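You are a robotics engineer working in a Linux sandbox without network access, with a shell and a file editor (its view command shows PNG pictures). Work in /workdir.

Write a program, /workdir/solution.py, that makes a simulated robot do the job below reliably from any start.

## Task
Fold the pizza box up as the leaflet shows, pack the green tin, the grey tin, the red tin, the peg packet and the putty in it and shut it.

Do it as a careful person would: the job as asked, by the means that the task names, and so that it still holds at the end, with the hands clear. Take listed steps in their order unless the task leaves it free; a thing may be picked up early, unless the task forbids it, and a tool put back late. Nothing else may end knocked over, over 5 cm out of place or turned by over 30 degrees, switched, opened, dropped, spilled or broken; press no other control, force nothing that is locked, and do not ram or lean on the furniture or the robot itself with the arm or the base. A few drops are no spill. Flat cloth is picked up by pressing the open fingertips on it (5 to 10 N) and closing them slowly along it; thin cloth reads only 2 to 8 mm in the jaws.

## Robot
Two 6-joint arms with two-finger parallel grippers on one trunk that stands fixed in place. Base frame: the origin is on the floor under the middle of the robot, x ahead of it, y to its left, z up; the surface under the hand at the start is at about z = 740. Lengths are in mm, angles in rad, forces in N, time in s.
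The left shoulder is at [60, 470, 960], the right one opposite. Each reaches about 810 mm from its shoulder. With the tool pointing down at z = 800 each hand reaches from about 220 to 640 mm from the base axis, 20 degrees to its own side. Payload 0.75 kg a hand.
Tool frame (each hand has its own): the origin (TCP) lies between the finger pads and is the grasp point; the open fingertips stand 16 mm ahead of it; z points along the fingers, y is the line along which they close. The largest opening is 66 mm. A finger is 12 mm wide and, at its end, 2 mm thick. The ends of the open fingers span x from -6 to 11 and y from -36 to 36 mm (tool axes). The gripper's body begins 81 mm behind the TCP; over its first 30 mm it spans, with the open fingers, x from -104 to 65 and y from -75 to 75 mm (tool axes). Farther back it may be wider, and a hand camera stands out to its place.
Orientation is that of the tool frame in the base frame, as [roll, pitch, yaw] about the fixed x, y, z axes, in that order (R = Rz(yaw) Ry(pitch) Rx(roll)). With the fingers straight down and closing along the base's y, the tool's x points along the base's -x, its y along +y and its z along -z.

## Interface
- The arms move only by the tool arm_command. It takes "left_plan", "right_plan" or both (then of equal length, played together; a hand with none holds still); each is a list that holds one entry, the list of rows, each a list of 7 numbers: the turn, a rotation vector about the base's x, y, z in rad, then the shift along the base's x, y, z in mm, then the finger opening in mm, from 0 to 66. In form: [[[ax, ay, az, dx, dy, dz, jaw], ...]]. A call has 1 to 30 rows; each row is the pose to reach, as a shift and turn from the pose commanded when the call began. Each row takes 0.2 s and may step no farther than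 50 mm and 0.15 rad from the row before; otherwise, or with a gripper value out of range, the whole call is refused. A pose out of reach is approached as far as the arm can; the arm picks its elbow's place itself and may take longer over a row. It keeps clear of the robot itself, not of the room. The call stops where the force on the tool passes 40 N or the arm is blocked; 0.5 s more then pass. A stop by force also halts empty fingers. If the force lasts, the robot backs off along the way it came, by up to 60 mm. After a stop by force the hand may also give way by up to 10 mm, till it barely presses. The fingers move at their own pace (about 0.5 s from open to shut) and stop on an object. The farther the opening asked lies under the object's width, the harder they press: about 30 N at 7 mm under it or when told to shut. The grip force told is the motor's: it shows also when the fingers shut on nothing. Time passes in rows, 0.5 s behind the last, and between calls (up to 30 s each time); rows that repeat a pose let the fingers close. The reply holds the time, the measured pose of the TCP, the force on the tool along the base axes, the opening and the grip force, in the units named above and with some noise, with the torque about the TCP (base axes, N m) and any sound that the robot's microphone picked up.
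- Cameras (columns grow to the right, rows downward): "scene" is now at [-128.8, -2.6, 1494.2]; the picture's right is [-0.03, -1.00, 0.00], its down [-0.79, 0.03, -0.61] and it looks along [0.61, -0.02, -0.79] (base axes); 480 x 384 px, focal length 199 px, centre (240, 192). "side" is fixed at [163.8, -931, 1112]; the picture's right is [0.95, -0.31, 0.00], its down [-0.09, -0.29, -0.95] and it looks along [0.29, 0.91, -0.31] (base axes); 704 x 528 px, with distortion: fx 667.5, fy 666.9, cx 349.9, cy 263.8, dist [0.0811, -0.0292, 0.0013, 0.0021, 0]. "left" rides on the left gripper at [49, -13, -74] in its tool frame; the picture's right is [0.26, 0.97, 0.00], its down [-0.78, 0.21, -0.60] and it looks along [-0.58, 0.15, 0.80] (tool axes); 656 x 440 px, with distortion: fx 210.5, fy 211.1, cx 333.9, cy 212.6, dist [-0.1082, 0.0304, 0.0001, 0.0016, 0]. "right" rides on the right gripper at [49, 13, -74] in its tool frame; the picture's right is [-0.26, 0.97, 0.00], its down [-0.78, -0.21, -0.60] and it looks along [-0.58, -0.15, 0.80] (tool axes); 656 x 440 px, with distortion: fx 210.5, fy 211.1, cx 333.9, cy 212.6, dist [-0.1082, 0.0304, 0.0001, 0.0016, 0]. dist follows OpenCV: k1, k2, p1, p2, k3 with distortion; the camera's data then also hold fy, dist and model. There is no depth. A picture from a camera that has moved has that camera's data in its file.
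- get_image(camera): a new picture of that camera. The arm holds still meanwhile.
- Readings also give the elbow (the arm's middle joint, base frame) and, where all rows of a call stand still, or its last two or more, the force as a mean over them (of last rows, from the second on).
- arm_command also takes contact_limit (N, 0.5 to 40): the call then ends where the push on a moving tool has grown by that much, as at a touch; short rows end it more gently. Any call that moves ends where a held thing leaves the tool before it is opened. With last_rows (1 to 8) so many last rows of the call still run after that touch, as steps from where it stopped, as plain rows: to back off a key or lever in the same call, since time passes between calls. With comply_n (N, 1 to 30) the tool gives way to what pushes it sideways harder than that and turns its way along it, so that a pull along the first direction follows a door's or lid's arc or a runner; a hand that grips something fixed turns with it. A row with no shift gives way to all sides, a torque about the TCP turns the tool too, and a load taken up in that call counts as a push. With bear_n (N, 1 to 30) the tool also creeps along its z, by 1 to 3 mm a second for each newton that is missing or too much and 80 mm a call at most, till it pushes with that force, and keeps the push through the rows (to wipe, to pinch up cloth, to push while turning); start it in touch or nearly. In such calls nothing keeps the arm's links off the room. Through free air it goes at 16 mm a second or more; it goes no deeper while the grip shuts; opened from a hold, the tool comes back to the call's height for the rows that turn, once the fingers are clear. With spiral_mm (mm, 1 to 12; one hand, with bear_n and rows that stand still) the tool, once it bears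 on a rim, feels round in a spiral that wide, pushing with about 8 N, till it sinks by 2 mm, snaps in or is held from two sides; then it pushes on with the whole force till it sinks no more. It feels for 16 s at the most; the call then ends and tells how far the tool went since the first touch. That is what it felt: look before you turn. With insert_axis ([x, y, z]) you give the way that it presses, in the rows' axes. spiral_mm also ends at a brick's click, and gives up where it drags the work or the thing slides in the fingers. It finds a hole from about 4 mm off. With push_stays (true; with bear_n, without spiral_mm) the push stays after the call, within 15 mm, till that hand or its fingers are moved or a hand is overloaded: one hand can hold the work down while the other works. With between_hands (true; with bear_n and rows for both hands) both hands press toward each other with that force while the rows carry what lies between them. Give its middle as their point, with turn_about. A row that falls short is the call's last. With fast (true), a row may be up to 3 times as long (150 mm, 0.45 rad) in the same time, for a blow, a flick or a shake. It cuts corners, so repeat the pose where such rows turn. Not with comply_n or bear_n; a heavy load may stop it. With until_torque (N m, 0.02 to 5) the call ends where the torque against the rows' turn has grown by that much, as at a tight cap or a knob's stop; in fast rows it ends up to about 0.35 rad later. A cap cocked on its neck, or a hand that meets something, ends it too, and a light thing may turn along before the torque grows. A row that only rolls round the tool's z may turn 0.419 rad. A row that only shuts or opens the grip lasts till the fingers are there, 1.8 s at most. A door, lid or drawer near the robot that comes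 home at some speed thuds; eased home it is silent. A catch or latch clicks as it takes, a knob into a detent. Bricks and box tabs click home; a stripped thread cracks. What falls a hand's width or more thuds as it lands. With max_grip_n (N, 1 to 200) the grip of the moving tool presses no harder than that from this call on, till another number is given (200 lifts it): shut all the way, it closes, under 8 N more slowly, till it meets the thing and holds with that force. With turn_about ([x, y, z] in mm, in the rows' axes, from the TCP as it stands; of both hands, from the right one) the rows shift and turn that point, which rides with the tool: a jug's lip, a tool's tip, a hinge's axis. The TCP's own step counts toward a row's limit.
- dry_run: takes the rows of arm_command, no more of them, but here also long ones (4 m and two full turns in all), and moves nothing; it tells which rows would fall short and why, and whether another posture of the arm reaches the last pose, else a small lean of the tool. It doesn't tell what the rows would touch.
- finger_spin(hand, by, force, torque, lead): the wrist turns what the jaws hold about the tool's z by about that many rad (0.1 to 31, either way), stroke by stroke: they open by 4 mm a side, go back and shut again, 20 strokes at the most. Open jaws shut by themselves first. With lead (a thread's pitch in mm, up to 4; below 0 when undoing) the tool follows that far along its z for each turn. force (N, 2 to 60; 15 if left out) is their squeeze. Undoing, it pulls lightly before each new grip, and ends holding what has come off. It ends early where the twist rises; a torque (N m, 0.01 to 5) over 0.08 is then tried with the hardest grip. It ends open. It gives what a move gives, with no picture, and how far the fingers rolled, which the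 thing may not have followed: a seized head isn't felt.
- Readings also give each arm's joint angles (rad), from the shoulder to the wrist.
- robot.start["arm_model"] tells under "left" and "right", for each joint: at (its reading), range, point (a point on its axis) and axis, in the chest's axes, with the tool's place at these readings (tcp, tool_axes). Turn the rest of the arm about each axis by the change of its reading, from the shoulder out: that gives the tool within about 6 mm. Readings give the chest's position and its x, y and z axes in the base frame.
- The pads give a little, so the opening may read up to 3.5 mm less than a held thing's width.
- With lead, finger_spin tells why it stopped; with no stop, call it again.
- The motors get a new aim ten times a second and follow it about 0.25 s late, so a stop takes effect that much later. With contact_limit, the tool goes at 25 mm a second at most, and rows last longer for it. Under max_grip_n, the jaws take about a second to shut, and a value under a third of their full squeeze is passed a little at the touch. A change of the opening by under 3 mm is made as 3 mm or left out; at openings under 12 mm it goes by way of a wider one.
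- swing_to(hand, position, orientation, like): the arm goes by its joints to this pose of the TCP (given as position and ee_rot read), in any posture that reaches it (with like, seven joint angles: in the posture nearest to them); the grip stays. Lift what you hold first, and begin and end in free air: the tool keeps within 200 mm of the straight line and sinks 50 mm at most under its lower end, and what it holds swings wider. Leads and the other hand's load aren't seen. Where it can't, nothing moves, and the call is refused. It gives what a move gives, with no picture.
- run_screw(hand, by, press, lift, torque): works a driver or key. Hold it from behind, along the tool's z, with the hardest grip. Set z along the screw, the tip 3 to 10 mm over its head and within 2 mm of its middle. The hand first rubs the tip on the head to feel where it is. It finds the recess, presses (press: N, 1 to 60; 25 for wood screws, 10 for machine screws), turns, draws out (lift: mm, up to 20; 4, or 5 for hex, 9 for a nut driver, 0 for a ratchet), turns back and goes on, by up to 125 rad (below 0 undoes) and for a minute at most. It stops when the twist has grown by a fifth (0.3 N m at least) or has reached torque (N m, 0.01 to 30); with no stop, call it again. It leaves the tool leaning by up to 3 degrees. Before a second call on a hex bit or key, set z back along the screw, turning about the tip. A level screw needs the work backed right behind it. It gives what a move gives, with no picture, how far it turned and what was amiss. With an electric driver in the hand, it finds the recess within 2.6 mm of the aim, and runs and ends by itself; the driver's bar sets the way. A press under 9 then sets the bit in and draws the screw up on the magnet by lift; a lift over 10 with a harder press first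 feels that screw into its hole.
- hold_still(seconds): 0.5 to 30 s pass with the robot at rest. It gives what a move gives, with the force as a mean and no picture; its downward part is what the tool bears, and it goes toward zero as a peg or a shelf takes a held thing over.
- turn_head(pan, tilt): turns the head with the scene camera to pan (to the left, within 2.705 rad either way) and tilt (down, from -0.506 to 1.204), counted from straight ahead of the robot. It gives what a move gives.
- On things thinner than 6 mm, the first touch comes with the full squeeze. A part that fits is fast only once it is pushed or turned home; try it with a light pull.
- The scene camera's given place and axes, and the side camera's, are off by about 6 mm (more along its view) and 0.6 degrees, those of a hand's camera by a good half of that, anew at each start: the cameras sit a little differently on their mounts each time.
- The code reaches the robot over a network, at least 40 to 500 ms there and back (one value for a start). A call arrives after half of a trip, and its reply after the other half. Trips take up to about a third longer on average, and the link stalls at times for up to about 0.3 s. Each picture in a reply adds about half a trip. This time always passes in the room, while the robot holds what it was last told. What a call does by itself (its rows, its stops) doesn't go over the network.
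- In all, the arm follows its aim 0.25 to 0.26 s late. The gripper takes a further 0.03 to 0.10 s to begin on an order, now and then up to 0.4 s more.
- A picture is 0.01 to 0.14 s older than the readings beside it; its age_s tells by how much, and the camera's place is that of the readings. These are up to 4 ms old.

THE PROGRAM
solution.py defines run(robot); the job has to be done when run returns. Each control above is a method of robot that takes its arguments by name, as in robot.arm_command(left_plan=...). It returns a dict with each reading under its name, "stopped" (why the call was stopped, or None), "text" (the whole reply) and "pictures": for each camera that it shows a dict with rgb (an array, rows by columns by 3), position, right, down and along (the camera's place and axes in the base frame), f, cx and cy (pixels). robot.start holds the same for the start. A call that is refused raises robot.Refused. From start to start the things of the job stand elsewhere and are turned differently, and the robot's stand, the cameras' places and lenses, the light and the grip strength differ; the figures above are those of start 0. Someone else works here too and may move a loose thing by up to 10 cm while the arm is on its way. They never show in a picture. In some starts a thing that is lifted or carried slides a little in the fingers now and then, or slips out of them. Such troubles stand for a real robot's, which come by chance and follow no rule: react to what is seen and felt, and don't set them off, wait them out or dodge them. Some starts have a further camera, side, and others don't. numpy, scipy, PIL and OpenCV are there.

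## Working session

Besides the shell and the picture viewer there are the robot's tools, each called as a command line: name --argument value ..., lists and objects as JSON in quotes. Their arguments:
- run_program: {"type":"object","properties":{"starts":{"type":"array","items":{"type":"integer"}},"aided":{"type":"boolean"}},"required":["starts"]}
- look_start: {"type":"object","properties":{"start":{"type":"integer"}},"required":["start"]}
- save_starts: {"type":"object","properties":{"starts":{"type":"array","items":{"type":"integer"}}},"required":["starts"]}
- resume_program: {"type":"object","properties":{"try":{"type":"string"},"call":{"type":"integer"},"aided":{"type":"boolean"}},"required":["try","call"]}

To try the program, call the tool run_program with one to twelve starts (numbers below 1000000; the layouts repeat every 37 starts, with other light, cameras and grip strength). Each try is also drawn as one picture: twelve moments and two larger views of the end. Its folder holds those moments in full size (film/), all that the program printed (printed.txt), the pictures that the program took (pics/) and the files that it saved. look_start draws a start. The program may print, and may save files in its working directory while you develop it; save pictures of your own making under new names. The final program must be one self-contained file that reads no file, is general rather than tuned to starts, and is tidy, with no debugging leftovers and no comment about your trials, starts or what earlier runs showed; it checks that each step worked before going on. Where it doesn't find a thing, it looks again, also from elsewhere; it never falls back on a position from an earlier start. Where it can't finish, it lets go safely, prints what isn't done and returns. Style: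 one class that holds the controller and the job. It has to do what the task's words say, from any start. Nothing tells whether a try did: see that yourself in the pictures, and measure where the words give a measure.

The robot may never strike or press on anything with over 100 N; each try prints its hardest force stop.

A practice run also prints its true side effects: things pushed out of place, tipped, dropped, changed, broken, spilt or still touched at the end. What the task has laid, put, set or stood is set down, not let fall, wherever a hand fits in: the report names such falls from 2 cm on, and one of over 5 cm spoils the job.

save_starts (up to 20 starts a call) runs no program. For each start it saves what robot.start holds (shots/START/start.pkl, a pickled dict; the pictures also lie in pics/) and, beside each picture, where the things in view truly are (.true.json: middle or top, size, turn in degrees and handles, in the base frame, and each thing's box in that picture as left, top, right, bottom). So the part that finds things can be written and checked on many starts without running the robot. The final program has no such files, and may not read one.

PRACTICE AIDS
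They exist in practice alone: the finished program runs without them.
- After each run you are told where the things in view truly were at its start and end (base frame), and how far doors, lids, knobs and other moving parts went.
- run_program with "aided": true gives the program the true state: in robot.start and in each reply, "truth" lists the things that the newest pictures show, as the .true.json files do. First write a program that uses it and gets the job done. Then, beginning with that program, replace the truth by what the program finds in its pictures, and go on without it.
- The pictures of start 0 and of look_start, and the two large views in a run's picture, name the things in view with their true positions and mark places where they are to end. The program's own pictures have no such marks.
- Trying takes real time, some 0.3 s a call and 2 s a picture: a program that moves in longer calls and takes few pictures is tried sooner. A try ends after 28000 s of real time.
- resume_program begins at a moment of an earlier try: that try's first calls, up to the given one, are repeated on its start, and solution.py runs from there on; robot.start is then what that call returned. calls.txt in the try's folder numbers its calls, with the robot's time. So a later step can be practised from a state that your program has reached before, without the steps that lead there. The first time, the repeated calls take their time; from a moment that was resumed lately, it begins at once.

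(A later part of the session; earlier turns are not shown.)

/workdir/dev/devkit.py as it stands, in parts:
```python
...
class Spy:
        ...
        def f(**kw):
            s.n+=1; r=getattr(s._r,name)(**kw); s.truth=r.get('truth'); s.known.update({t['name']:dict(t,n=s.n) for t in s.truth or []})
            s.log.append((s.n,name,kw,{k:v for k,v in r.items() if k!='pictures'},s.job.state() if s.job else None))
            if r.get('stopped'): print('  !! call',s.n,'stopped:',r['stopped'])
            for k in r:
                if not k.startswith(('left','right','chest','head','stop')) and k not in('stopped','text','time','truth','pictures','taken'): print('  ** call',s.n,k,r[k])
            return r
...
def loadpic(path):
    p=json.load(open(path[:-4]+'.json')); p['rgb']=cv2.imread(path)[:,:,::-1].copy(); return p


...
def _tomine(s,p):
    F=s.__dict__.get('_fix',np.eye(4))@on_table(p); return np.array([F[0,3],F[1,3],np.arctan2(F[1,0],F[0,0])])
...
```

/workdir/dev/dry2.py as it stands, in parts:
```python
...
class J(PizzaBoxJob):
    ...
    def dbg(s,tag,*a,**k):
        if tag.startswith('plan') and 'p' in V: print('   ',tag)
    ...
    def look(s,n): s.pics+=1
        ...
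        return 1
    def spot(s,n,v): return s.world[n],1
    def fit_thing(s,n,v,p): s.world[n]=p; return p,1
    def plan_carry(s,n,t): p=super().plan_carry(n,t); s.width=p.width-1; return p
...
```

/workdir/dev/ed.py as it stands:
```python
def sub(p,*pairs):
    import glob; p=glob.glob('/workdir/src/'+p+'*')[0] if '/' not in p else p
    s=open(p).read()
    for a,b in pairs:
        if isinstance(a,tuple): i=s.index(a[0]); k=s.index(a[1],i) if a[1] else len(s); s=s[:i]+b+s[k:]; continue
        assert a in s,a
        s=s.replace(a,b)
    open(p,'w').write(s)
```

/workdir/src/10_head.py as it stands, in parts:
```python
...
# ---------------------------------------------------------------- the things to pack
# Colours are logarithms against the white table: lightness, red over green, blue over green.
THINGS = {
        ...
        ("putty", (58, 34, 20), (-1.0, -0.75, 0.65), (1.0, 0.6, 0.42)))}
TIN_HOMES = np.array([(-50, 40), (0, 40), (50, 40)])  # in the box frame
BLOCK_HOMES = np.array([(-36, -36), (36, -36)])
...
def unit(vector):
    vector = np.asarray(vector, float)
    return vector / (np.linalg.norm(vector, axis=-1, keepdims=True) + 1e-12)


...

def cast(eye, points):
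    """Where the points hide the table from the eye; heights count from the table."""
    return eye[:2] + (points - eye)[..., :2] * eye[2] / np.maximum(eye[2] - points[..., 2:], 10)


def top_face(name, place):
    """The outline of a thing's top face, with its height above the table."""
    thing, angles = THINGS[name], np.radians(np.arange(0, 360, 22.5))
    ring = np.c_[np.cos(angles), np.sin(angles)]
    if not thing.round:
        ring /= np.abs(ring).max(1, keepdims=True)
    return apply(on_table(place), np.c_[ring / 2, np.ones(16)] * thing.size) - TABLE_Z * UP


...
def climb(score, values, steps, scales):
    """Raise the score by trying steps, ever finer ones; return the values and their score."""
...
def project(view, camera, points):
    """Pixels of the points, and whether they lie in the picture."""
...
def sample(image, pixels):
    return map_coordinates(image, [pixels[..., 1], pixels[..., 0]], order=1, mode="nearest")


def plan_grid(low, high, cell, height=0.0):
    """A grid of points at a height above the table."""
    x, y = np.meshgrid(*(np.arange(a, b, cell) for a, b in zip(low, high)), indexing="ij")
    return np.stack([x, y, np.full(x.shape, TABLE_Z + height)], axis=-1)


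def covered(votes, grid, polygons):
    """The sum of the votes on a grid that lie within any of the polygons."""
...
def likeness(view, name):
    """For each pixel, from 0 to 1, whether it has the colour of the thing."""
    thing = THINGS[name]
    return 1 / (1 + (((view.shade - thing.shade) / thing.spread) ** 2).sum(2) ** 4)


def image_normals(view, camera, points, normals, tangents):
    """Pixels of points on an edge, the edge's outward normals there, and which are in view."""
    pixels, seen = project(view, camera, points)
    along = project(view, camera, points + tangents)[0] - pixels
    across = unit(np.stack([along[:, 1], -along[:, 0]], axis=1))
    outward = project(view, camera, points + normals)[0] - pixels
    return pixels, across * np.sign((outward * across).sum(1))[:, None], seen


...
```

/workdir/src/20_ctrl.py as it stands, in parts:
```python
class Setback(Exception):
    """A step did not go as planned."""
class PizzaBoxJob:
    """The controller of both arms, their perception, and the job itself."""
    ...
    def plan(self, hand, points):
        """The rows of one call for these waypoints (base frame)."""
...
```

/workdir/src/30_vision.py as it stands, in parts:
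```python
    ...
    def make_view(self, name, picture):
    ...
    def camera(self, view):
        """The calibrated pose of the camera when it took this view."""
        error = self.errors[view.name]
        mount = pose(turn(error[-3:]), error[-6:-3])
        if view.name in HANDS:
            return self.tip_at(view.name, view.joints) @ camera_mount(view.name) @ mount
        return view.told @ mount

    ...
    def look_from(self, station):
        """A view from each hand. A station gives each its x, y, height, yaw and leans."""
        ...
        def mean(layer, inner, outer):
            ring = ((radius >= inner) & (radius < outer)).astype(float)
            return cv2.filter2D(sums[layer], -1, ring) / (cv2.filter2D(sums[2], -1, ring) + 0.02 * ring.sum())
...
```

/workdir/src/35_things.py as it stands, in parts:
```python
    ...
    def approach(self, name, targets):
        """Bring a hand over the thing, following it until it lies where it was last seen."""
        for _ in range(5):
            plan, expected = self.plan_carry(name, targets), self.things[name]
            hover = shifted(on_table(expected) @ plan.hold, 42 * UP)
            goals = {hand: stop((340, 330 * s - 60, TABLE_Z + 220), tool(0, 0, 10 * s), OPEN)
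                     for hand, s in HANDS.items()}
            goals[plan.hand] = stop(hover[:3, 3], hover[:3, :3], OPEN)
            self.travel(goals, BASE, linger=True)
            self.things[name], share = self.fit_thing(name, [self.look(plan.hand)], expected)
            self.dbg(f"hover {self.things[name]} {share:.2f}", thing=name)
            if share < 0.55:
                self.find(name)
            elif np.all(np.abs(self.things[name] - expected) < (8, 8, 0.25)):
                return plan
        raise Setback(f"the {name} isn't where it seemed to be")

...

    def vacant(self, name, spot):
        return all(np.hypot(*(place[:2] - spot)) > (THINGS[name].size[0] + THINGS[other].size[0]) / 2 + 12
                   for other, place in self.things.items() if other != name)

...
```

```bash
cd /workdir; ./o | grep -E "^==.*runs|Trouble|FAILED|FINISHED|Error|^real|CHEAT" | cut -c1-170
```

```text
== /workdir/runs/051_start1
Trouble with laying the blank out: the putty isn't where it seemed to be
Trouble with laying the blank out: the putty isn't where it seemed to be
FAILED 1 laying the blank out
real 239
== /workdir/runs/051_start12
Trouble with laying the blank out: the grey tin isn't where it seemed to be
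Trouble with laying the blank out: the grey tin isn't where it seemed to be
FAILED 1 laying the blank out
real 317
== /workdir/runs/051_start16
Trouble with laying the blank out: I can't find the grey tin and the peg packet
Trouble with laying the blank out: I can't find the grey tin and the peg packet
FAILED 1 laying the blank out
real 107
== /workdir/runs/051_start7
Trouble with laying the blank out: the green tin isn't where it seemed to be
Trouble with laying the blank out: the green tin isn't where it seemed to be
FAILED 1 laying the blank out
real 304
```

```bash
cd /workdir && for s in 1 7 12 16; do echo "-- $s"; grep -E "frame|calib" runs/051_start$s/out.txt | cut -c1-110; grep -E "spot" runs/051_start$s/out.txt | head -5 | sed 's/.*spot //; s/|.*//' | tr '\n' ' '; echo; grep -E "hover|took|set|lies|missed" runs/051_start$s/out.txt | sed 's/|.*//' | head -9; done; python3 - <<'E'
import pickle,glob
for d in glob.glob('/workdir/runs/051*'):
    for e in pickle.load(open(d+'/log.pkl','rb')):
        t=[t for t in e[3].get('truth') or [] if 'box leaflet' in t['name']]
        if t: print(t[0]); break
E
```

```text
-- 1
frame offset [-0.7  1.3 -0. ]
[26] calibrated [ 99  97  98  99  99  93  98  98  86  92  96  98  98  96 100  98 100 100] | box=308 9 741 y0 t
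green tin [674. 145.   0.] 0.80  grey tin [572.  88.   0.] 0.90  red tin [563. -20.   0.] 0.85  peg packet [ 554. -161.    0.] 0.87  putty [ 524. -233.    0.] 0.47  
frame offset [-0.7  1.3 -0. ]
[33] hover [ 533.2 -237.4   -0.3] 0.39 err [ 2.1 -4.5 -4.4] z 750 tilt 0 
[40] hover [ 535.  -244.6    0. ] 0.39 err [  3.9 -11.7  16.5] z 750 tilt 0 
[47] hover [ 533.4 -241.6   -0.1] 0.42 err [ 2.3 -8.7  9.2] z 750 tilt 0 
[53] hover [ 533.2 -241.2   -0.1] 0.39 err [ 2.1 -8.3  8.4] z 750 tilt 0 
[59] hover [ 533.6 -241.8   -0.1] 0.39 err [ 2.5 -8.9  9.2] z 750 tilt 0 
[72] hover [ 532.8 -238.2   -0.3] 0.41 err [ 1.7 -5.3 -0.4] z 750 tilt 0 
[79] hover [ 532.8 -238.8   -0.3] 0.42 err [ 1.7 -5.9 -0.4] z 750 tilt 0 
[86] hover [ 534.6 -241.6   -0. ] 0.42 err [ 3.5 -8.7 11.6] z 750 tilt 0 
-- 7
frame offset [ 4.2  1.6 -0.3]
[26] calibrated [100  98  94  99  96  93  92  99  89  89  94  98  99  97  98  99 100  97] | box=335 -114 741 y
green tin [479. 127.   0.] 0.66  grey tin [443. 196.   0.] 0.85  red tin [590. 169.   0.] 0.82  peg packet [551.  31.   0.] 0.93  putty [ 563. -179.    0.] 0.46  
frame offset [ 4.2  1.6 -0.3]
[32] hover [445.6 191.8   0. ] 0.61 err [-0.1 -4.3  0. ] z 752 tilt 0 
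[34] took L [183.8 265.4   3. ] e[-1.1  1.4 -1.5] g31 f[-2  0  2] 
[36] set L [260.3 240.1   3.1] e[-0.5 -0.5 -0.4] g31 f[ 0 -1  2] 
[39] lies [527.4 189.6   4.7] 0.69 err [-1.2 -0.2  0. ] z 752 tilt 0 
[42] hover [463.8  97.8   0. ] 0.50 err [ -14.9 -111.2    0. ] z 752 tilt 0 
[49] hover [474.4 208.2   0. ] 0.47 err [-4.3 -0.8  0. ] z 752 tilt 0 
[56] hover [475.8 211.2   0. ] 0.41 err [-2.9  2.2  0. ] z 752 tilt 0 
[63] hover [478.8 204.4   0. ] 0.41 err [ 0.1 -4.6  0. ] z 752 tilt 0 
-- 12
frame offset [4.8 3.2 0.2]
[26] calibrated [ 95  94  99  94  98  74  90  82  96  78  94  98  99  80  99  97 100 100] | box=299 -45 741 y-
green tin [680. 163.   0.] 0.79  grey tin [539.  85.   0.] 0.95  red tin [575. 175.   0.] 0.80  peg packet [ 527. -107.    0.] 0.85  putty [ 506. -233.    0.] 0.48  
frame offset [4.8 3.2 0.2]
[32] hover [ 504.  -226.2   -1.3] 0.88 err [-0.4 -3.1  1.4] z 750 tilt 0 
[34] took R [266.3 -51.8   3.6] e[-1.  -0.6 -0.9] g33 f[-6 -3  4] 
[36] set R [ 365.8 -162.2    3.3] e[-0.4 -0.8 -0.2] g33 f[0 0 3] 
[39] lies [ 528.  -374.6    1. ] 0.87 err [-2.9 -3.6  0.8] z 750 tilt 0 
[41] hover [ 528.8 -112.    -0.9] 0.78 err [-1.3 -4.  -1.3] z 749 tilt 0 
[43] took R [227.2  60.    6.2] e[-1.   1.1 -1.3] g36 f[4 2 5] 
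[45] set R [311.6  18.3   7.2] e[ 0.5 -0.3  0.7] g36 f[1 1 3] 
[48] lies [ 579.  -192.     4.9] 0.79 err [ 0.7 -3.1  0.4] z 749 tilt 0 
-- 16
frame offset [ 6.7  2.4 -0.6]
[26] calibrated [ 99  81  94  99  85  84  96  93  86  83  94  98  93  77  95  93 100  98] | box=343 -145 741 y
green tin [605. 127.   0.] 0.83  grey tin [578. -62.   0.] 0.10  red tin [458. 109.   0.] 0.39  peg packet [ 569. -134.    0.] 0.21  putty [557.   4.   0.] 0.38  
frame offset [ 6.7  2.4 -0.6]
{'name': 'pizza box leaflet', 'centre': [701.0, -179.0, 873.0], 'size': [420.0, 193.0, 265.0], 'yaw': -88.0, 'tilt': 0, 'foot_top_z': [740.0, 1005.0]}
{'name': 'pizza box leaflet', 'centre': [742.0, -236.0, 873.0], 'size': [420.0, 193.0, 265.0], 'yaw': -95.0, 'tilt': 0, 'foot_top_z': [740.0, 1005.0]}
{'name': 'pizza box leaflet', 'centre': [706.0, -123.0, 873.0], 'size': [420.0, 193.0, 265.0], 'yaw': -89.0, 'tilt': 0, 'foot_top_z': [740.0, 1005.0]}
{'name': 'pizza box leaflet', 'centre': [725.0, -131.0, 873.0], 'size': [420.0, 193.0, 265.0], 'yaw': -89.0, 'tilt': 0, 'foot_top_z': [740.0, 1005.0]}
```

```bash
cd /workdir && cat > dev/vis.py <<'E'
"""helpers to reload views + job state from a run"""
import sys; sys.path.insert(0,'/workdir/dev')
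from devkit import *
import devkit
class Run:
    def __init__(s,pat):
        s.d=sorted(glob.glob(f'/workdir/runs/{pat}'))[0]; s.L=pickle.load(open(s.d+'/log.pkl','rb')); s.name=s.d.split('/')[-1]
        P=[e for e in s.L if e[1]=='get_image']; fs=sorted(glob.glob(s.d+'/pics/*.png'),key=lambda f:int(os.path.basename(f).split('_')[0]))[-len(P):]
        s.P={e[0]:(e,f) for e,f in zip(P,fs)}; s.E={e[0]:e for e in s.L}
    def job(s,n):
        j=PizzaBoxJob.__new__(PizzaBoxJob); j.__dict__.update(pickle.loads(s.E[n][4])); j.dbg=lambda *a,**k:None; return j
    def view(s,n): e,f=s.P[n]; return s.job(n).make_view(e[2]['camera'],loadpic(f))
    def truth(s,n):
        K={}
        for e in s.L:
            if e[0]<=n: K.update({t['name']:t for t in e[3].get('truth') or []})
        return K
    def thing(s,n,name,j=None):
        t=s.truth(n)[name]; return devkit._tomine(j or s.job(n),[*t['centre'][:2],np.radians(t['yaw'])])
def sheet(ims,cols,W=1500):
    w=W//cols; ims=[cv2.resize(np.uint8(np.clip(i,0,255)),(w,w*ims[0].shape[0]//ims[0].shape[1]),interpolation=cv2.INTER_AREA) for i in ims]
    while len(ims)%cols: ims.append(ims[0]*0)
    cv2.imwrite('/workdir/tmp/a.png',np.vstack([np.hstack(ims[i:i+cols]) for i in range(0,len(ims),cols)])[:,:,::-1])
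E
PYTHONPATH=dev python3 - <<'E'
from vis import *
A=[];B=[]
for s,n,name in((1,33,'putty'),(7,56,'green tin'),(16,30,'peg packet'),(12,50,'grey tin')):
    r=Run(f'051_start{s}'); n=min(k for k in r.P if k>=n); v=r.view(n); A.append(v.colour); B.append(np.dstack([likeness(v,name)*255,likeness(v,name)*255,v.dark*150]))
sheet(A+B,4,1800)
E
```

```text
Traceback (most recent call last):
  File "<stdin>", line 1, in <module>
  File "/workdir/dev/vis.py", line 3, in <module>
    from devkit import *
  File "/workdir/dev/devkit.py", line 5, in <module>
    exec(compile(SRC,_p,'exec'))
    ~~~~^^^^^^^^^^^^^^^^^^^^^^^^
  File "/tmp/built_6035.py", line 8, in <module>
    import cv2
ModuleNotFoundError: No module named 'cv2'
```

View /workdir/tmp/a.png

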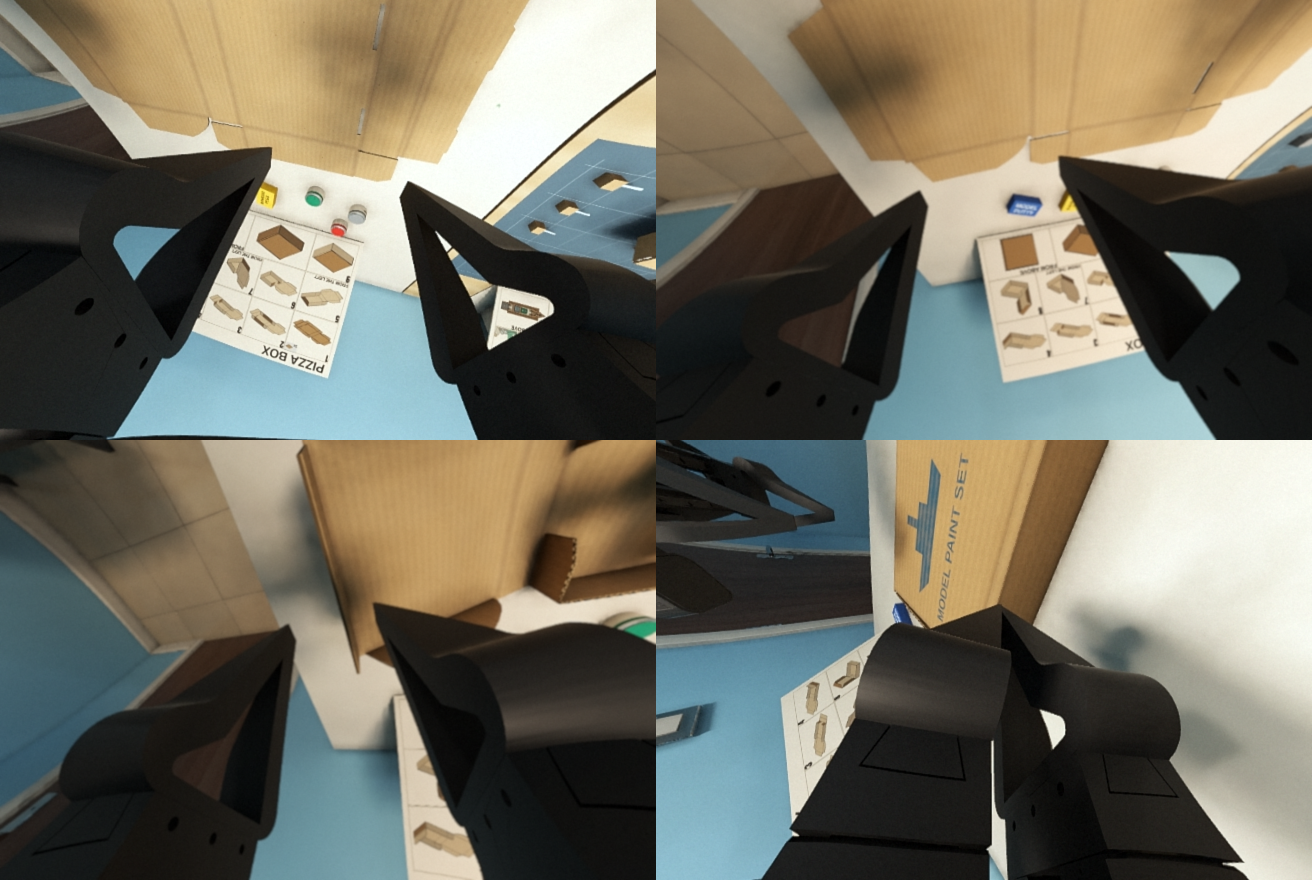

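```bash
cd /workdir && cat > py <<'E'
#!/bin/bash
cd /workdir; rm -f tmp/a.png; PYTHONPATH=$PYTHONPATH:/workdir/dev exec python3 "$@"
E
chmod +x py; ./py - <<'E'
from vis import *
A=[];B=[]
for s,n,name in((1,33,'putty'),(7,56,'green tin'),(16,30,'peg packet'),(12,50,'grey tin')):
    r=Run(f'051_start{s}'); n=min(k for k in r.P if k>=n); v=r.view(n); A.append(v.colour); B.append(np.dstack([likeness(v,name)*255,likeness(v,name)*255,v.dark*150]))
sheet(A+B,4,1800)
E
```

```text
(no output)
```

View /workdir/tmp/a.png

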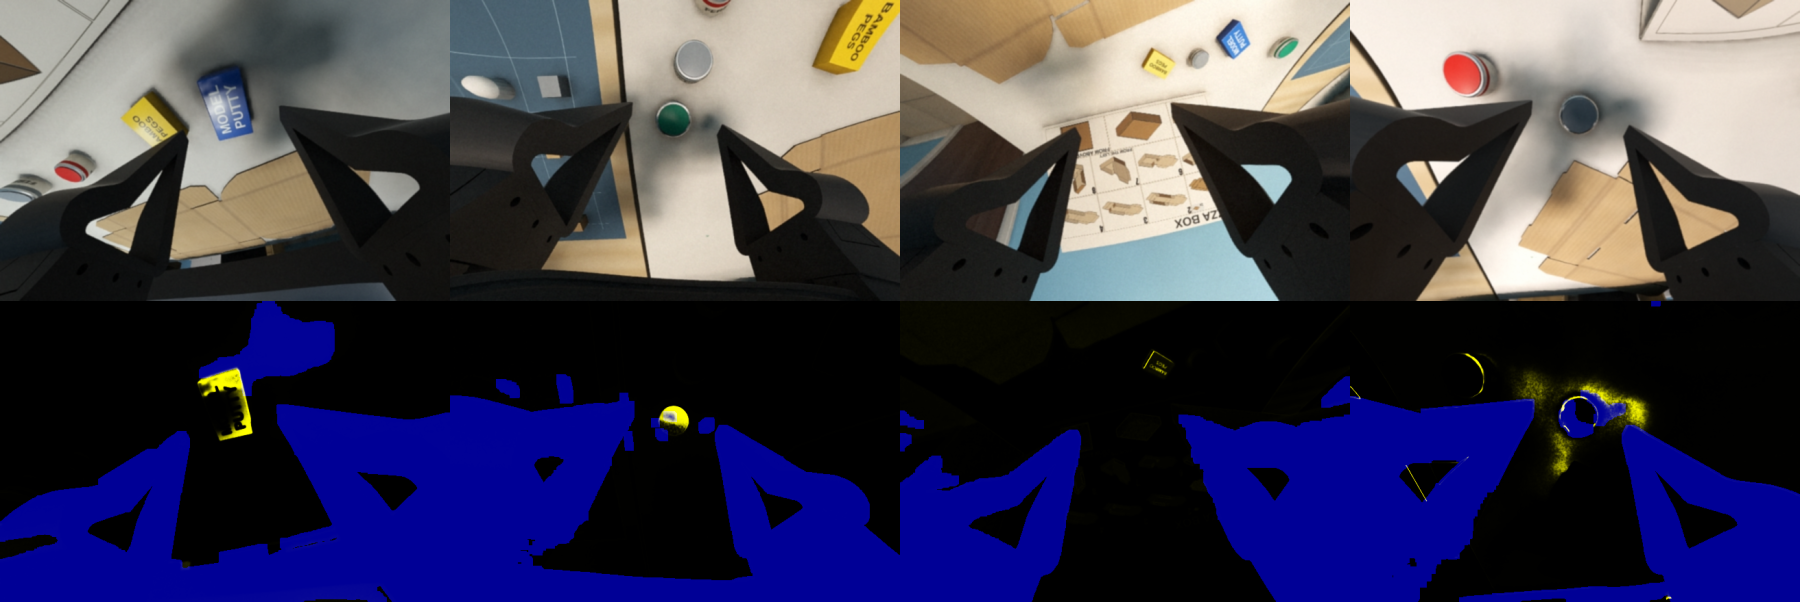

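```bash
cd /workdir && ./py - <<'E'
from ed import sub
sub('10',
(('# Colours are logarithms','TIN_HOMES'),'''# A colour is a cone in the plane of red over green and blue over green (logarithms against the
# white table): its direction, its half opening in degrees, and where its apex lies.
THINGS = {
    name: SimpleNamespace(size=np.array(size, float), round=size[0] == size[1],
                          hue=np.array(hue), opening=opening, apex=apex)
    for name, size, hue, opening, apex in (
        ("green tin", (33, 33, 24), (-0.99, -0.15), 22, 0.18),
        ("grey tin", (33, 33, 24), (-0.7, 0.7), 33, -0.1),
        ("red tin", (33, 33, 24), (1.0, -0.05), 28, 0.18),
        ("peg packet", (53, 36, 18), (0.08, -1.0), 16, 0.2),
        ("putty", (58, 34, 20), (-0.65, 0.76), 27, 0.14))}
'''),
(('    return 1 / (1 + (((view.shade','\n\ndef image_normals'),'''    along, across = (view.shade[..., 1:] @ axis for axis in (thing.hue, thing.hue[::-1] * (1, -1)))
    depth = (along - thing.apex) * sin(thing.opening) - np.abs(across) * cos(thing.opening)
    return np.clip(0.5 + depth / 0.03, 0, 1)


def ring_mean(plan, cell, inner, outer, wave=np.ones_like):
    """For each cell of a plan its mean over a ring, weighted by a wave of twice the bearing."""
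    count = int(outer / cell) + 1
    x, y = np.mgrid[-count:count + 1, -count:count + 1] * cell
    ring = np.clip(0.5 + np.minimum(np.hypot(x, y) - inner, outer - np.hypot(x, y)) / cell, 0, 1)
    return cv2.filter2D(plan.astype(np.float32), -1, ring * wave(2 * np.arctan2(y, x)) / ring.sum())


def roundness(plan, cell, inner, outer):
    """For each cell of a plan, up to 1, how clearly edges run round it between these radii."""
    dx, dy = np.gradient(plan, cell)
    power = dx * dx + dy * dy + 0.012 ** 2
    return 2 / 2 * (ring_mean((dx * dx - dy * dy) / power, cell, inner, outer, np.cos)
                    + ring_mean(2 * dx * dy / power, cell, inner, outer, np.sin))
'''.replace('2 / 2 * (','(').replace('                    + ring_mean','            + ring_mean')))
sub('30',
(('    def spot(',''),'''    def spot(self, name, view, low, high):
        """The place within these bounds that looks most like the thing, and how much so (0 to 1)."""
        thing, cell = THINGS[name], 1.25
        grid = plan_grid(np.subtract(low, 50), np.add(high, 50), cell, thing.size[2] - 5 * (not thing.round))
        eye = self.camera(view)[:3, 3]
        pixels, seen = project(view, self.camera(view), grid)
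        seen &= unit(eye - grid)[..., 2] > 0.55
        like = sample(likeness(view, name), pixels) * seen
        light, red, blue = (sample(view.shade[..., k], pixels) for k in range(3))
        if thing.round:
            score = ring_mean(like, cell, -1, 12) * roundness(light, cell, 13.5, 18)
        else:
            like = cv2.morphologyEx(like, cv2.MORPH_CLOSE, np.ones((9, 9)))
            score = ring_mean(like, cell, -1, 21) - 4 * ring_mean(like, cell, 40, 50)
        score -= 1.5 * ring_mean((blue - red > 0.4) & (light > -1.5) & (like < 0.5), cell, 35, 50)
        best = np.add(np.unravel_index(score[40:-40, 40:-40].argmax(), np.subtract(score.shape, 80)), 40)
        place = np.r_[grid[tuple(best)][:2], 0.0]

        def filled(values):
            top = top_face(name, values)
            corners = cast(eye - TABLE_Z * UP, np.r_[top, top * (1, 1, 0)], grid[0, 0, 2] - TABLE_Z)
            return covered(votes, grid[near], [cv2.convexHull(corners.astype(np.float32))[:, 0]])
        if not thing.round:
            near = tuple(slice(k - 40, k + 41) for k in best)
            votes = (like - 0.45 * seen * (light > -1.7))[near]
            place = climb(filled, place, np.diag([1, 1, 0.075])[::-1], (7, 3, 2, 1, 1, 0.4))[0]
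        return place, score[tuple(best)]

    def find(self, *names):
        """Find these things, from further stations where one isn't seen."""
        missing = list(names)
        for station in SEARCH_STATIONS:
            views = self.look_from(station)
            for name in list(missing):
                place, score = max((self.spot(name, view, (STAND_X + 20, -500), (760, 360)) for view in views),
                                   key=lambda found: found[1])
                self.dbg(f"spot {name} {place} {score:.2f}")
                if score > 0.45:
                    self.things[name] = place
                    missing.remove(name)
            if not missing:
                return
        raise Setback("I can't find the " + " and the ".join(missing))

    def glance(self, hand, name, expected):
        """Look for a thing with the hand above it; tell whether it lies about as expected."""
        place, score = self.spot(name, self.look(hand), expected[:2] - 110, expected[:2] + 110)
        place[2] = expected[2] + (not THINGS[name].round) * ((place[2] - expected[2] + np.pi / 2) % np.pi - np.pi / 2)
        self.things[name] = place
        self.dbg(f"glance {place} {score:.2f}", thing=name)
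        if score < 0.4:
            self.find(name)
        return score >= 0.4 and np.all(np.abs(place - expected) < (8, 8, 0.25))

'''))
sub('10',(('def cast(','\n\ndef top_face'),'''def cast(eye, points, level=0.0):
    """Where the lines from the eye through the points meet a level; heights count from the table."""
    return eye[:2] + (points - eye)[..., :2] * (eye[2] - level) / np.maximum(eye[2] - points[..., 2:], 10)
'''))
sub('35',(('            self.things[name], share = self.fit_thing(name, [self.look(plan.hand)]','                return plan'),'            if self.glance(plan.hand, name, expected):\n'),
(('        self.things[name], share = self.fit_thing','\n    def vacant'),'        self.glance(hand, name, plan.place)\n'))
sub('/workdir/dev/dry2.py',('''    def spot(s,n,v): return s.world[n],1
    def fit_thing(s,n,v,p): s.world[n]=p; return p,1''','''    def spot(s,n,*a): return s.world[n],1
    def glance(s,h,n,p): s.things[n]=s.world[n]=p; return True'''))
E
cat > tmp/spott.py <<'E'
from vis import *
for pat in sys.argv[1:]:
  for d in sorted(glob.glob('/workdir/runs/'+pat)):
    r=Run(d.split('/')[-1]); j=r.job(max(r.P)); seenpose=set(); out={n:[] for n in THINGS}; fp={n:[] for n in THINGS}
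    for n in r.P:
        v=r.view(n); C=j.camera(v); key=tuple(np.round(C[:3,3]/15))
        if key in seenpose or n<19: continue
        seenpose.add(key)
        for name in THINGS:
            if name not in r.truth(n): continue
            t=r.thing(n,name,j); p,s=j.spot(name,v,(199,-500),(760,360)); e=(p-t)*(1,1,57.3); e[2]=0 if THINGS[name].round else (e[2]+90)%180-90
            px,sn=project(v,C,top_face(name,t)+740*UP); vis=sn.all() and (sample(v.shade[...,0],px)<-1.6).mean()<.1 and unit(C[:3,3]-(*t[:2],760))[2]>.6
            if np.hypot(*e[:2])<15: out[name].append('%d:%.0f(%.0f,%.0f%s)'%(n,s*100,e[0],e[1],'' if THINGS[name].round else ',%.0f'%e[2]))
            else:
                if vis: out[name].append(f'{n}:MISS')
                if s>.25: fp[name].append('%d:%.0f%s'%(n,s*100,p[:2].round()))
    print(r.name)
    for n in THINGS: print(' ',n,*out[n],'FP' if fp[n] else '',*fp[n])
E
time (./py tmp/spott.py 051_start1 051_start7 > tmp/d1.txt & ./py tmp/spott.py 051_start12 051_start16 > tmp/d2.txt; wait); cat tmp/d1.txt tmp/d2.txt
```

```text
051_start1
  green tin 22:84(1,-2) 25:79(2,-2) 108:76(-4,-2) 
  grey tin 22:64(-2,-1) 25:70(0,-1) 26:69(-1,-2) 30:71(0,-2) 56:66(-1,-4) 108:65(-7,-2) FP 19:43[474. 339.] 20:40[ 489. -231.] 23:44[ 512. -232.] 33:41[ 536. -236.]
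  red tin 23:49(-2,-6) 25:83(0,0) 26:83(-1,-2) 30:82(-1,-2) 56:82(-1,-2) 108:67(4,-1) 
  peg packet 20:64(4,-2,0) 23:94(4,1,5) 25:95(4,-10,63) 26:98(1,-2,0) 30:98(1,-2,0) 33:90(1,-0,-4) 56:98(2,-2,0) 108:98(6,-3,-4) 
  putty 23:100(2,-2,-3) 26:93(1,-2,-2) 30:93(1,-2,1) 33:48(1,-3,-2) 56:93(-0,-2,1) 108:91(6,-5,2) FP 20:58[ 516. -216.]
051_start7
  green tin 22:74(-3,1) 25:75(-2,2) 29:77(-2,1) 32:9(-2,3) 39:18(3,6) 42:61(0,-1) 49:73(-2,1) 63:70(0,2) 79:75(-2,-1) 82:81(-1,-1) 88:79(-2,-0) 128:64(2,5) 
  grey tin 22:44(-3,-2) 25:47(2,-1) 32:53(5,-11) 39:61(-3,-1) 42:44(-2,-1) 49:63(-2,1) 63:57(-2,1) 79:63(-2,0) 88:61(-3,-2) 128:MISS FP 19:41[432. 182.] 20:44[ 523. -210.] 23:45[ 550. -196.] 26:47[ 728. -254.] 29:40[504. 311.] 53:40[ 728. -254.] 82:54[ 538. -176.] 83:38[ 566. -179.] 85:31[619.  61.] 86:42[ 743. -159.] 89:45[ 548. -192.] 128:59[513. 189.]
  red tin 22:79(-3,-0) 25:78(-1,-0) 29:76(-1,-0) 39:77(-3,-0) 79:73(-2,-2) 82:77(-4,-2) 85:80(-2,2) 88:79(2,-0) 128:58(3,3) 
  peg packet 19:97(5,-2,-1) 22:78(2,-3,0) 23:32(5,7,0) 25:99(1,-1,-1) 26:100(1,1,-1) 29:99(2,-1,-1) 39:100(-1,-0,0) 42:100(1,0,2) 49:100(1,-2,0) 53:100(2,1,-3) 63:100(1,-2,-1) 79:99(2,-1,-0) 82:97(4,-1,0) 83:100(2,2,-2) 88:97(3,-2,-1) 128:97(9,1,5) 
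  putty 20:92(2,1,-2) 23:82(3,2,2) 25:83(-0,-1,-2) 26:95(1,0,3) 29:91(0,0,-2) 53:95(1,-1,-2) 79:89(-0,-2,-2) 82:81(-15,-1,87) 83:98(2,-1,-0) 86:41(-1,-0,-0) 89:97(2,-0,-2) 128:76(4,-1,32) FP 39:69[617. 311.] 49:50[416. 344.] 63:52[416. 348.]
051_start12
  green tin 19:27(-4,-0) 22:85(1,-2) 25:77(2,-2) 29:81(1,-2) 128:56(2,1) 
  grey tin 19:68(-2,-1) 22:70(-1,0) 25:75(-1,-1) 26:56(1,-3) 29:72(-1,-1) 51:69(-1,-1) 128:55(-9,-1) FP 20:52[ 485. -239.] 23:47[ 499. -216.] 32:57[ 543. -325.] 39:49[ 519. -390.] 41:37[615. -60.] 48:50[ 730. -255.]
  red tin 19:21(-3,-4) 22:79(-2,-1) 25:74(-0,-1) 29:72(-0,-1) 51:73(-0,-3) 128:54(3,-0) 
  peg packet 19:79(2,-9,-3) 20:100(6,0,-5) 22:99(2,-8,-2) 23:100(2,1,4) 25:83(-1,-4,-1) 26:100(1,-2,-2) 29:93(-1,-4,1) 41:97(-1,-1,-1) 48:95(0,-3,-2) 128:100(8,-3,1) 
  putty 20:84(1,-1,4) 23:99(1,-1,4) 26:94(-0,-2,-5) 32:92(-2,-1,-0) 39:91(-3,-4,1) 128:97(3,-6,-1) FP 19:67[583. 302.] 48:32[ 383. -128.] 51:34[533.  81.]
051_start16
  green tin 22:84(-3,0) 25:78(-1,0) 26:84(-0,0) 29:80(-1,0) 30:82(-0,0) 32:77(-1,0) 35:80(-1,2) 38:78(-0,0) 58:27(-3,0) 
  grey tin 23:64(-2,-4) 25:68(0,3) 26:70(-1,-1) 29:66(-1,3) 30:67(-1,-1) 32:67(-4,1) 58:MISS FP 19:41[564.  19.] 20:34[ 539. -452.] 22:50[558.  34.] 33:43[534. -15.] 35:45[565. 269.] 36:41[ 749. -348.] 38:48[554. 325.] 39:33[ 470. -462.] 54:36[423.  15.] 58:52[615. 279.]
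  red tin 19:41(-4,-1) 22:76(-3,1) 29:3(2,4) 32:72(-1,-0) 38:79(-1,-0) 54:49(-4,-5) 58:60(-1,1) FP 39:27[449.  96.]
  peg packet 20:91(10,-2,-25) 23:89(5,3,-1) 25:100(2,-1,-1) 26:98(3,1,-1) 29:100(1,-1,-1) 30:97(3,1,-3) 36:52(-2,12,87) 39:100(4,2,-5) 54:99(2,-1,-5) 58:99(6,-1,7) FP 22:32[ 583. -145.] 38:32[ 558. -161.]
  putty 19:96(4,-0,-4) 25:100(2,-2,3) 26:90(0,1,2) 29:100(2,-1,4) 30:93(3,3,3) 32:100(2,-1,3) 33:65(-11,-2,11) 38:99(3,-0,3) 58:53(-1,2,49) FP 20:35[ 518. -500.] 22:53[576.  -2.] 23:63[573.  25.]
real	0m24.663s
user	0m44.990s
sys	0m1.810s
```

```bash
cd /workdir && ./py - <<'E'
from ed import sub
sub('30',
('''            score = ring_mean(like, cell, -1, 12) * roundness(light, cell, 13.5, 18)
''','''            plain = np.hypot(*np.gradient(light, cell)) < 0.05
            score = 1.3 * ring_mean(like * plain, cell, -1, 11) ** 2 * roundness(light, cell, 13.5, 18)
'''),
('''            place = climb(filled, place, np.diag([1, 1, 0.075])[::-1], (7, 3, 2, 1, 1, 0.4))[0]
''','''            place = max((climb(filled, place + (0, 0, yaw), np.diag([1, 1, 0.06]), (4, 2, 1, 0.4))
                         for yaw in (0, 1, 2)), key=lambda fit: fit[1])[0]
'''),
(('        missing = list(names)','    def glance'),'''        scores = dict.fromkeys(names, 0.45)
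        for station in SEARCH_STATIONS:
            for view, name in product(self.look_from(station), [name for name in names if scores[name] < 0.75]):
                place, score = self.spot(name, view, (STAND_X + 20, -500), (760, 360))
                if score > scores[name]:
                    self.things[name], scores[name] = place, score
            if min(scores.values()) >= 0.75:
                break
        for name in names:
            if scores[name] == 0.45:
                self.things.pop(name, None)
                raise Setback(f"the {name} is nowhere to be seen")
            self.dbg(f"spot {name} {self.things[name]} {scores[name]:.2f}", thing=name)

'''),
('''    def spot(self, name, view, low, high):''','''    def spot(self, name, view, low, high, bonus=0.0):'''),
('''        best = np.add(np.unravel_index(score[40:-40, 40:-40].argmax(), np.subtract(score.shape, 80)), 40)
''','''        rank = (score + bonus * (np.linalg.norm(grid - grid.mean((0, 1)), axis=2) < 20))[40:-40, 40:-40]
        best = np.add(np.unravel_index(rank.argmax(), rank.shape), 40)
'''),('expected[:2] + 110)','expected[:2] + 110, 0.2)'))
E
sed -i 's/if s>.25/if s>.4/' tmp/spott.py; (./py tmp/spott.py 051_start1 051_start7 > tmp/d1.txt & ./py tmp/spott.py 051_start12 051_start16 > tmp/d2.txt; wait); cat tmp/d1.txt tmp/d2.txt | grep -E "grey|green|putty"; ./py - <<'E'
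from vis import *
A=[]
for s,n,name in((7,32,'grey tin'),(7,42,'grey tin'),(7,25,'grey tin'),(7,39,'green tin'),(12,51,'grey tin'),(1,33,'putty'),(16,33,'putty'),(16,29,'red tin')):
    r=Run(f'051_start{s}'); v=r.view(n); j=r.job(max(r.P)); t=r.thing(n,name,j); g=plan_grid(t[:2]-50,t[:2]+50,.5,24); px=project(v,j.camera(v),g)[0]
    A.append(np.dstack([sample(v.colour[...,k],px) for k in range(3)]))
sheet(A,8,1440)
E
```

```text
  green tin 22:101(1,-1) 25:75(1,-2) 108:96(-4,-2) 
  grey tin 22:83(-1,0) 25:92(0,-1) 26:82(0,-1) 30:88(0,-1) 56:81(0,-1) 108:85(-7,-2) FP 19:51[474. 339.] 20:50[ 466. -261.] 23:45[ 589. -176.] 33:51[ 546. -308.]
  putty 23:100(1,-2,0) 26:93(1,-2,2) 30:93(0,-2,1) 33:48(1,-2,-0) 56:93(1,-2,0) 108:91(9,-5,0) FP 20:58[ 518. -217.]
  green tin 22:93(-2,1) 25:94(-2,1) 29:93(-2,1) 39:9(3,4) 42:78(-1,-1) 49:21(0,1) 63:23(-1,2) 79:88(-2,-1) 82:96(-1,-1) 88:88(-2,-1) 128:65(-3,1) 
  grey tin 22:56(-2,-2) 25:58(1,-1) 32:MISS 39:76(-2,-1) 42:58(-2,-1) 49:83(-2,1) 63:77(-2,1) 79:84(-1,0) 88:81(-3,-2) 128:MISS FP 19:52[455. 165.] 20:50[ 542. -372.] 23:40[ 739. -244.] 26:46[624.  -6.] 29:47[712.  32.] 32:56[504. 208.] 53:47[624.  -5.] 82:54[613. -72.] 83:42[ 504. -466.] 85:40[619.  61.] 86:54[ 743. -159.] 89:49[ 506. -402.] 128:78[513. 189.]
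  putty 20:92(1,-1,-3) 23:82(3,2,1) 25:83(-1,-1,1) 26:95(1,0,-1) 29:91(0,-1,1) 53:95(1,-1,-1) 79:89(-1,-1,2) 83:98(1,1,1) 86:41(-1,0,3) 89:97(3,1,-2) 128:76(2,1,36) FP 39:69[616. 310.] 49:50[410. 347.] 63:52[413. 350.] 82:81[ 546. -186.]
  green tin 19:4(-4,-0) 22:107(-0,-2) 25:73(-0,-2) 29:78(-0,-2) 128:66(-0,1) 
  grey tin 19:89(-2,-1) 22:91(-1,0) 25:97(-1,-1) 26:67(1,-3) 29:93(-1,-1) 51:89(-1,-1) 128:71(-9,-1) FP 20:54[ 474. -275.] 23:45[ 734. -316.] 32:74[ 543. -325.] 39:53[ 559. -390.] 41:48[615. -60.] 48:41[ 552. -238.]
  putty 20:84(3,-1,-9) 23:99(1,-2,2) 26:94(-0,-2,-2) 32:92(-1,-2,1) 39:91(-2,-3,-1) 128:97(4,-4,0) FP 19:67[583. 302.]
  green tin 22:108(-3,0) 25:95(-1,0) 26:108(-1,-1) 29:95(-1,0) 30:105(-1,-1) 32:92(-3,-1) 35:104(-1,2) 38:88(-3,0) 58:30(-0,2) 
  grey tin 23:84(-2,-4) 25:86(0,3) 26:91(-1,-1) 29:83(0,3) 30:87(-1,-1) 32:86(-4,1) 58:MISS FP 19:46[424.  39.] 20:44[ 539. -452.] 22:41[238.  40.] 33:43[ 508. -375.] 36:43[ 745. -391.] 38:41[423. 238.] 39:40[ 493. -148.] 54:45[423.  16.] 58:66[614. 278.]
  putty 19:96(5,-1,-4) 22:53(4,-4,12) 23:63(7,13,8) 25:100(2,-0,3) 26:90(-0,2,-0) 29:100(2,-2,3) 30:93(2,3,3) 32:100(2,-1,3) 33:MISS 38:99(4,-3,15) 58:MISS FP 33:65[548.   4.] 58:53[531.   4.]
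```

View /workdir/tmp/a.png

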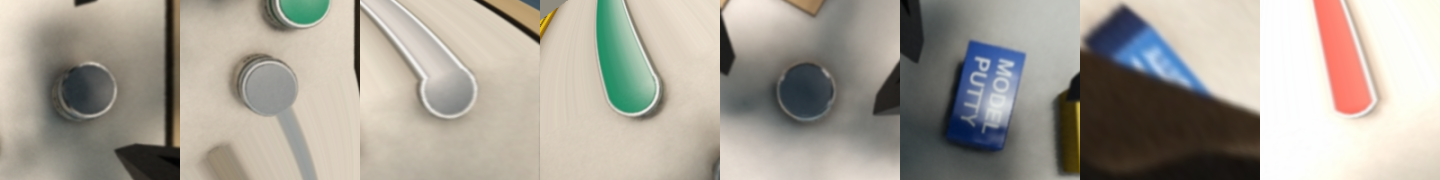

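```bash
cd /workdir && ./py - <<'E'
from ed import sub
sub('30',
(('            plain = np.hypot','        else:'),'''            detail = (light - cv2.GaussianBlur(light, (0, 0), 2)) * seen
            plain = np.abs(detail) < 0.07
            score = 1.3 * ring_mean(like * plain, cell, -1, 10) * roundness(detail, cell, 13.5, 18)
'''),
("score = ring_mean(like, cell, -1, 21) - 4 * ring_mean(like, cell, 40, 50)","score = ring_mean(like, cell, -1, 21) - 3 * ring_mean(like, cell, 42, 50)"))
sub('10',('(-0.7, 0.7), 33, -0.1)','(-0.7, 0.7), 33, -0.14)'),('(-0.65, 0.76), 27, 0.14)','(-0.6, 0.8), 26, 0.15)'))
E
(./py tmp/spott.py 051_start1 051_start7 > tmp/d1.txt & ./py tmp/spott.py 051_start12 051_start16 > tmp/d2.txt; wait); cat tmp/d1.txt tmp/d2.txt | grep -E "grey|green|putty" | sed 's/([-0-9]\?[0-3],-\?[0-3]\(,-\?[0-5]\)\?)//g'
```

```text
  green tin 22:82 25:76 108:21(-6,-4) 
  grey tin 22:80(-5,1) 25:84 26:75(-1,-4) 30:77(-1,-4) 56:73(-1,-4) 108:MISS FP 19:53[473. 336.] 20:57[ 468. -256.]
  putty 23:100 25:9(1,0,-10) 26:93 30:93 33:55 56:93 108:93(7,-4,0) FP 20:70[ 520. -218.]
  green tin 22:92 25:96 29:101 32:6 39:20(0,4) 42:82 49:54 63:63 79:94 82:88 88:83 128:12 
  grey tin 22:61 25:63 29:46 32:69 39:74 42:46(-2,-5) 49:63 63:63 79:78 88:50(-5,-1) 128:MISS FP 19:40[454. 162.] 20:50[ 544. -371.] 23:42[ 308. -162.] 86:41[ 628. -194.] 89:41[ 390. -366.]
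  putty 20:97 23:84 25:83 26:96 29:92 53:96 79:90 82:82(-11,-6,88) 83:99 86:42 89:98(5,0,1) 128:84(1,-0,37) 
  green tin 19:15(-10,-0) 22:87 25:78 29:81 128:8(-5,3) 
  grey tin 19:80(-4,2) 22:80 25:82 26:54(1,-5) 29:82 51:87 128:MISS FP 20:64[ 475. -271.] 41:42[614. -61.] 48:43[ 624. -212.]
  putty 20:85(3,-1,-6) 23:99 26:95 32:92 39:91 128:98(6,-5,2) 
  green tin 22:87 25:77 26:79 29:78 30:73(-4,-3) 32:75(-4,0) 35:90 38:66(-5,0) 58:14 
  grey tin 23:45(-2,-5) 25:76(-2,5) 26:70(-4,-4) 29:74 30:68(-4,-4) 32:60(-5,3) 58:MISS FP 19:47[425.  39.] 20:47[ 538. -449.] 22:42[242.  44.] 38:40[558.  28.]
  putty 19:97(4,-0,-4) 22:55(4,-4,12) 23:65(7,13,8) 25:100 26:91 29:100 30:95 32:100 33:67(-6,1,10) 38:100(4,-3,5) 58:MISS FP 58:52[529.   4.]
```

```bash
cd /workdir && ./py - <<'E'
from ed import sub
sub('10',
(('def ring_mean','def image_normals'),'''def ring_mean(plan, cell, inner, outer, weight=np.ones_like):
    """For each cell of a plan the mean over a ring round it, weighted according to the bearing."""
    count = int(outer / cell) + 1
    x, y = np.mgrid[-count:count + 1, -count:count + 1] * cell
    ring = np.clip(0.5 + np.minimum(np.hypot(x, y) - inner, outer - np.hypot(x, y)) / cell, 0, 1)
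    return cv2.filter2D(plan.astype(np.float32), -1, ring * weight(np.arctan2(y, x)) / ring.sum())


def roundness(plan, cell, inner, outer):
    """For each cell of a plan, up to 1, how clearly an edge runs all round it between these radii."""
    dx, dy = np.gradient(plan, cell)
    power = dx * dx + dy * dy + 0.02 ** 2
    parts = (((dx * dx - dy * dy) / power, np.cos), (2 * dx * dy / power, np.sin))
    sectors = [sum(ring_mean(part, cell, inner, outer, lambda a: 6 * wave(2 * a) * (a // (np.pi / 3) % 6 == k))
                   for part, wave in parts) for k in range(6)]
    return (np.mean(sectors, axis=0) + np.min(sectors, axis=0)) / 2


'''))
sub('30',
(('            detail = ','        else:'),'''            plain = np.abs(light - cv2.GaussianBlur(light, (0, 0), 1.5)) < 0.08
            score = 1.7 * ring_mean(like * plain, cell, -1, 11) * roundness(light, cell, 13.5, 18)
'''))
E
(./py tmp/spott.py 051_start1 051_start7 > tmp/d1.txt & ./py tmp/spott.py 051_start12 051_start16 > tmp/d2.txt; wait); cat tmp/d1.txt tmp/d2.txt | grep -E "grey|green|red" | sed 's/([-0-9]\?[0-3],-\?[0-3]\(,-\?[0-5]\)\?)//g'
```

```text
  green tin 22:127 25:113 108:110(-4,-2) 
  grey tin 22:85 25:96 26:93(-2,-4) 30:95(-1,-4) 56:86 108:80(-6,-1) 
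  red tin 23:74(-2,-6) 25:115 26:121 30:123(-2,-4) 56:125(-2,-4) 108:75(7,0) 
  green tin 22:103 25:113 29:113 32:2 42:85 49:97 63:92 79:105 82:120 88:112 128:80(3,6) 
  grey tin 22:45 32:60 39:71 42:60 49:92 63:85 79:84 88:82 128:61 FP 26:41[624.  -6.] 53:41[624.  -5.] 82:58[ 538. -175.] 86:45[ 743. -160.]
  red tin 22:111 25:105 29:105 39:111 79:103 82:113(-4,-2) 85:115 88:113 128:69(-7,-0) 
  green tin 19:44(-4,-0) 22:129 25:109(-4,-0) 29:117 128:52(4,3) 
  grey tin 19:89 22:91 25:106 26:69 29:96 51:102 128:52(-7,-1) FP 20:41[ 485. -239.] 32:40[ 544. -328.] 41:47[615. -60.]
  red tin 19:5(-5,-3) 22:115(-4,-1) 25:102 29:94 51:105(-0,-4) 128:50(7,2) 
  green tin 22:123 25:108(-4,0) 26:125 29:113(-4,0) 30:124(-4,-3) 32:105(-4,-1) 35:116 38:110 58:25 
  grey tin 23:81(-2,-4) 25:95 26:99 29:91 30:93 32:79(-4,3) 58:MISS FP 22:45[558.  34.] 35:41[558. 319.] 38:50[554. 325.] 58:59[746. 186.]
  red tin 19:23(-4,-1) 22:110 29:1(2,4) 32:89 38:109 39:25(-6,-5) 54:72(-4,-5) 58:54 
```

```bash
cd /workdir && sed -i 's/roundness(light, cell, 13.5, 18)/roundness(light, cell, 12.8, 17)/' src/30_vision.py; (./py tmp/spott.py 051_start1 051_start7 > tmp/d1.txt & ./py tmp/spott.py 051_start12 051_start16 > tmp/d2.txt; wait); cat tmp/d1.txt tmp/d2.txt | grep -E "grey|green" | sed 's/([-0-9]\?[0-2],-\?[0-2]\(,-\?[0-5]\)\?)//g'; ./py - <<'E'
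from vis import *
A=[]
for s in(1,7,12,16):
    r=Run(f'051_start{s}'); j=r.job(max(r.P)); g=plan_grid((450,-480),(780,300),1,0)[::-1,::-1]; ims=[]
    for n in(25,26):
        v=r.view(n); px,sn=project(v,j.camera(v),g); ims.append(np.dstack([sample(v.colour[...,k],px)*sn for k in range(3)]))
    im=np.where((ims[1].sum(2)>200)[...,None]&(g[...,1:2]<0),ims[1],ims[0]); im[779-615,::3]=(255,0,0); im[779-578,::3]=(0,0,255); A.append(im); print(j._fix[:2,3],[t['centre'] for t in r.truth(999).values() if 'box leaf' in t['name']])
sheet(A,2,1400)
for s in range(20): print(s,[(t['centre'][:2],t['yaw']) for g in glob.glob(f'shots/{s}/pics/*.true.json') for t in json.load(open(g))['things'] if 'box leaf' in t['name']][:1],end='')
E
```

```text
  green tin 22:146 25:135 108:105(-4,-2) 
  grey tin 22:83 25:88 26:89 30:104 56:98 108:MISS FP 108:69[ 494. -226.]
  green tin 22:109 25:119 29:116 32:2(-2,3) 42:97 49:102 63:101 79:116 82:121 88:128 128:91(3,5) 
  grey tin 22:48 32:64 39:67(-3,1) 42:71 49:95 63:89 79:111 88:67 128:MISS FP 53:41[624.  -5.] 82:50[ 532. -169.] 86:46[ 743. -160.] 128:66[512. 324.]
  green tin 19:38(-4,-0) 22:143 25:132 29:141 128:57(4,2) 
  grey tin 19:81 22:80 25:99 26:69 29:88 51:101 128:43(-9,0) FP 32:41[ 544. -328.] 41:40[615. -60.]
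  green tin 22:138 25:118 26:141 29:122 30:133 32:125 35:125 38:128 58:27(-4,0) 
  grey tin 23:67(-2,-4) 25:89 26:79 29:88 30:79 32:67(-4,1) 58:MISS FP 22:44[558.  34.] 38:51[552. 262.] 58:60[746. 186.]
[-0.7  1.6] [[725.0, -131.0, 873.0]]
[4.8 3.2] [[706.0, -123.0, 873.0]]
[4.7 2.2] [[701.0, -179.0, 873.0]]
[8.1 5.9] [[742.0, -236.0, 873.0]]
0 []1 []2 []3 []4 []5 []6 []7 []8 []9 []10 []11 []12 []13 []14 []15 []16 []17 []18 []19 []
```

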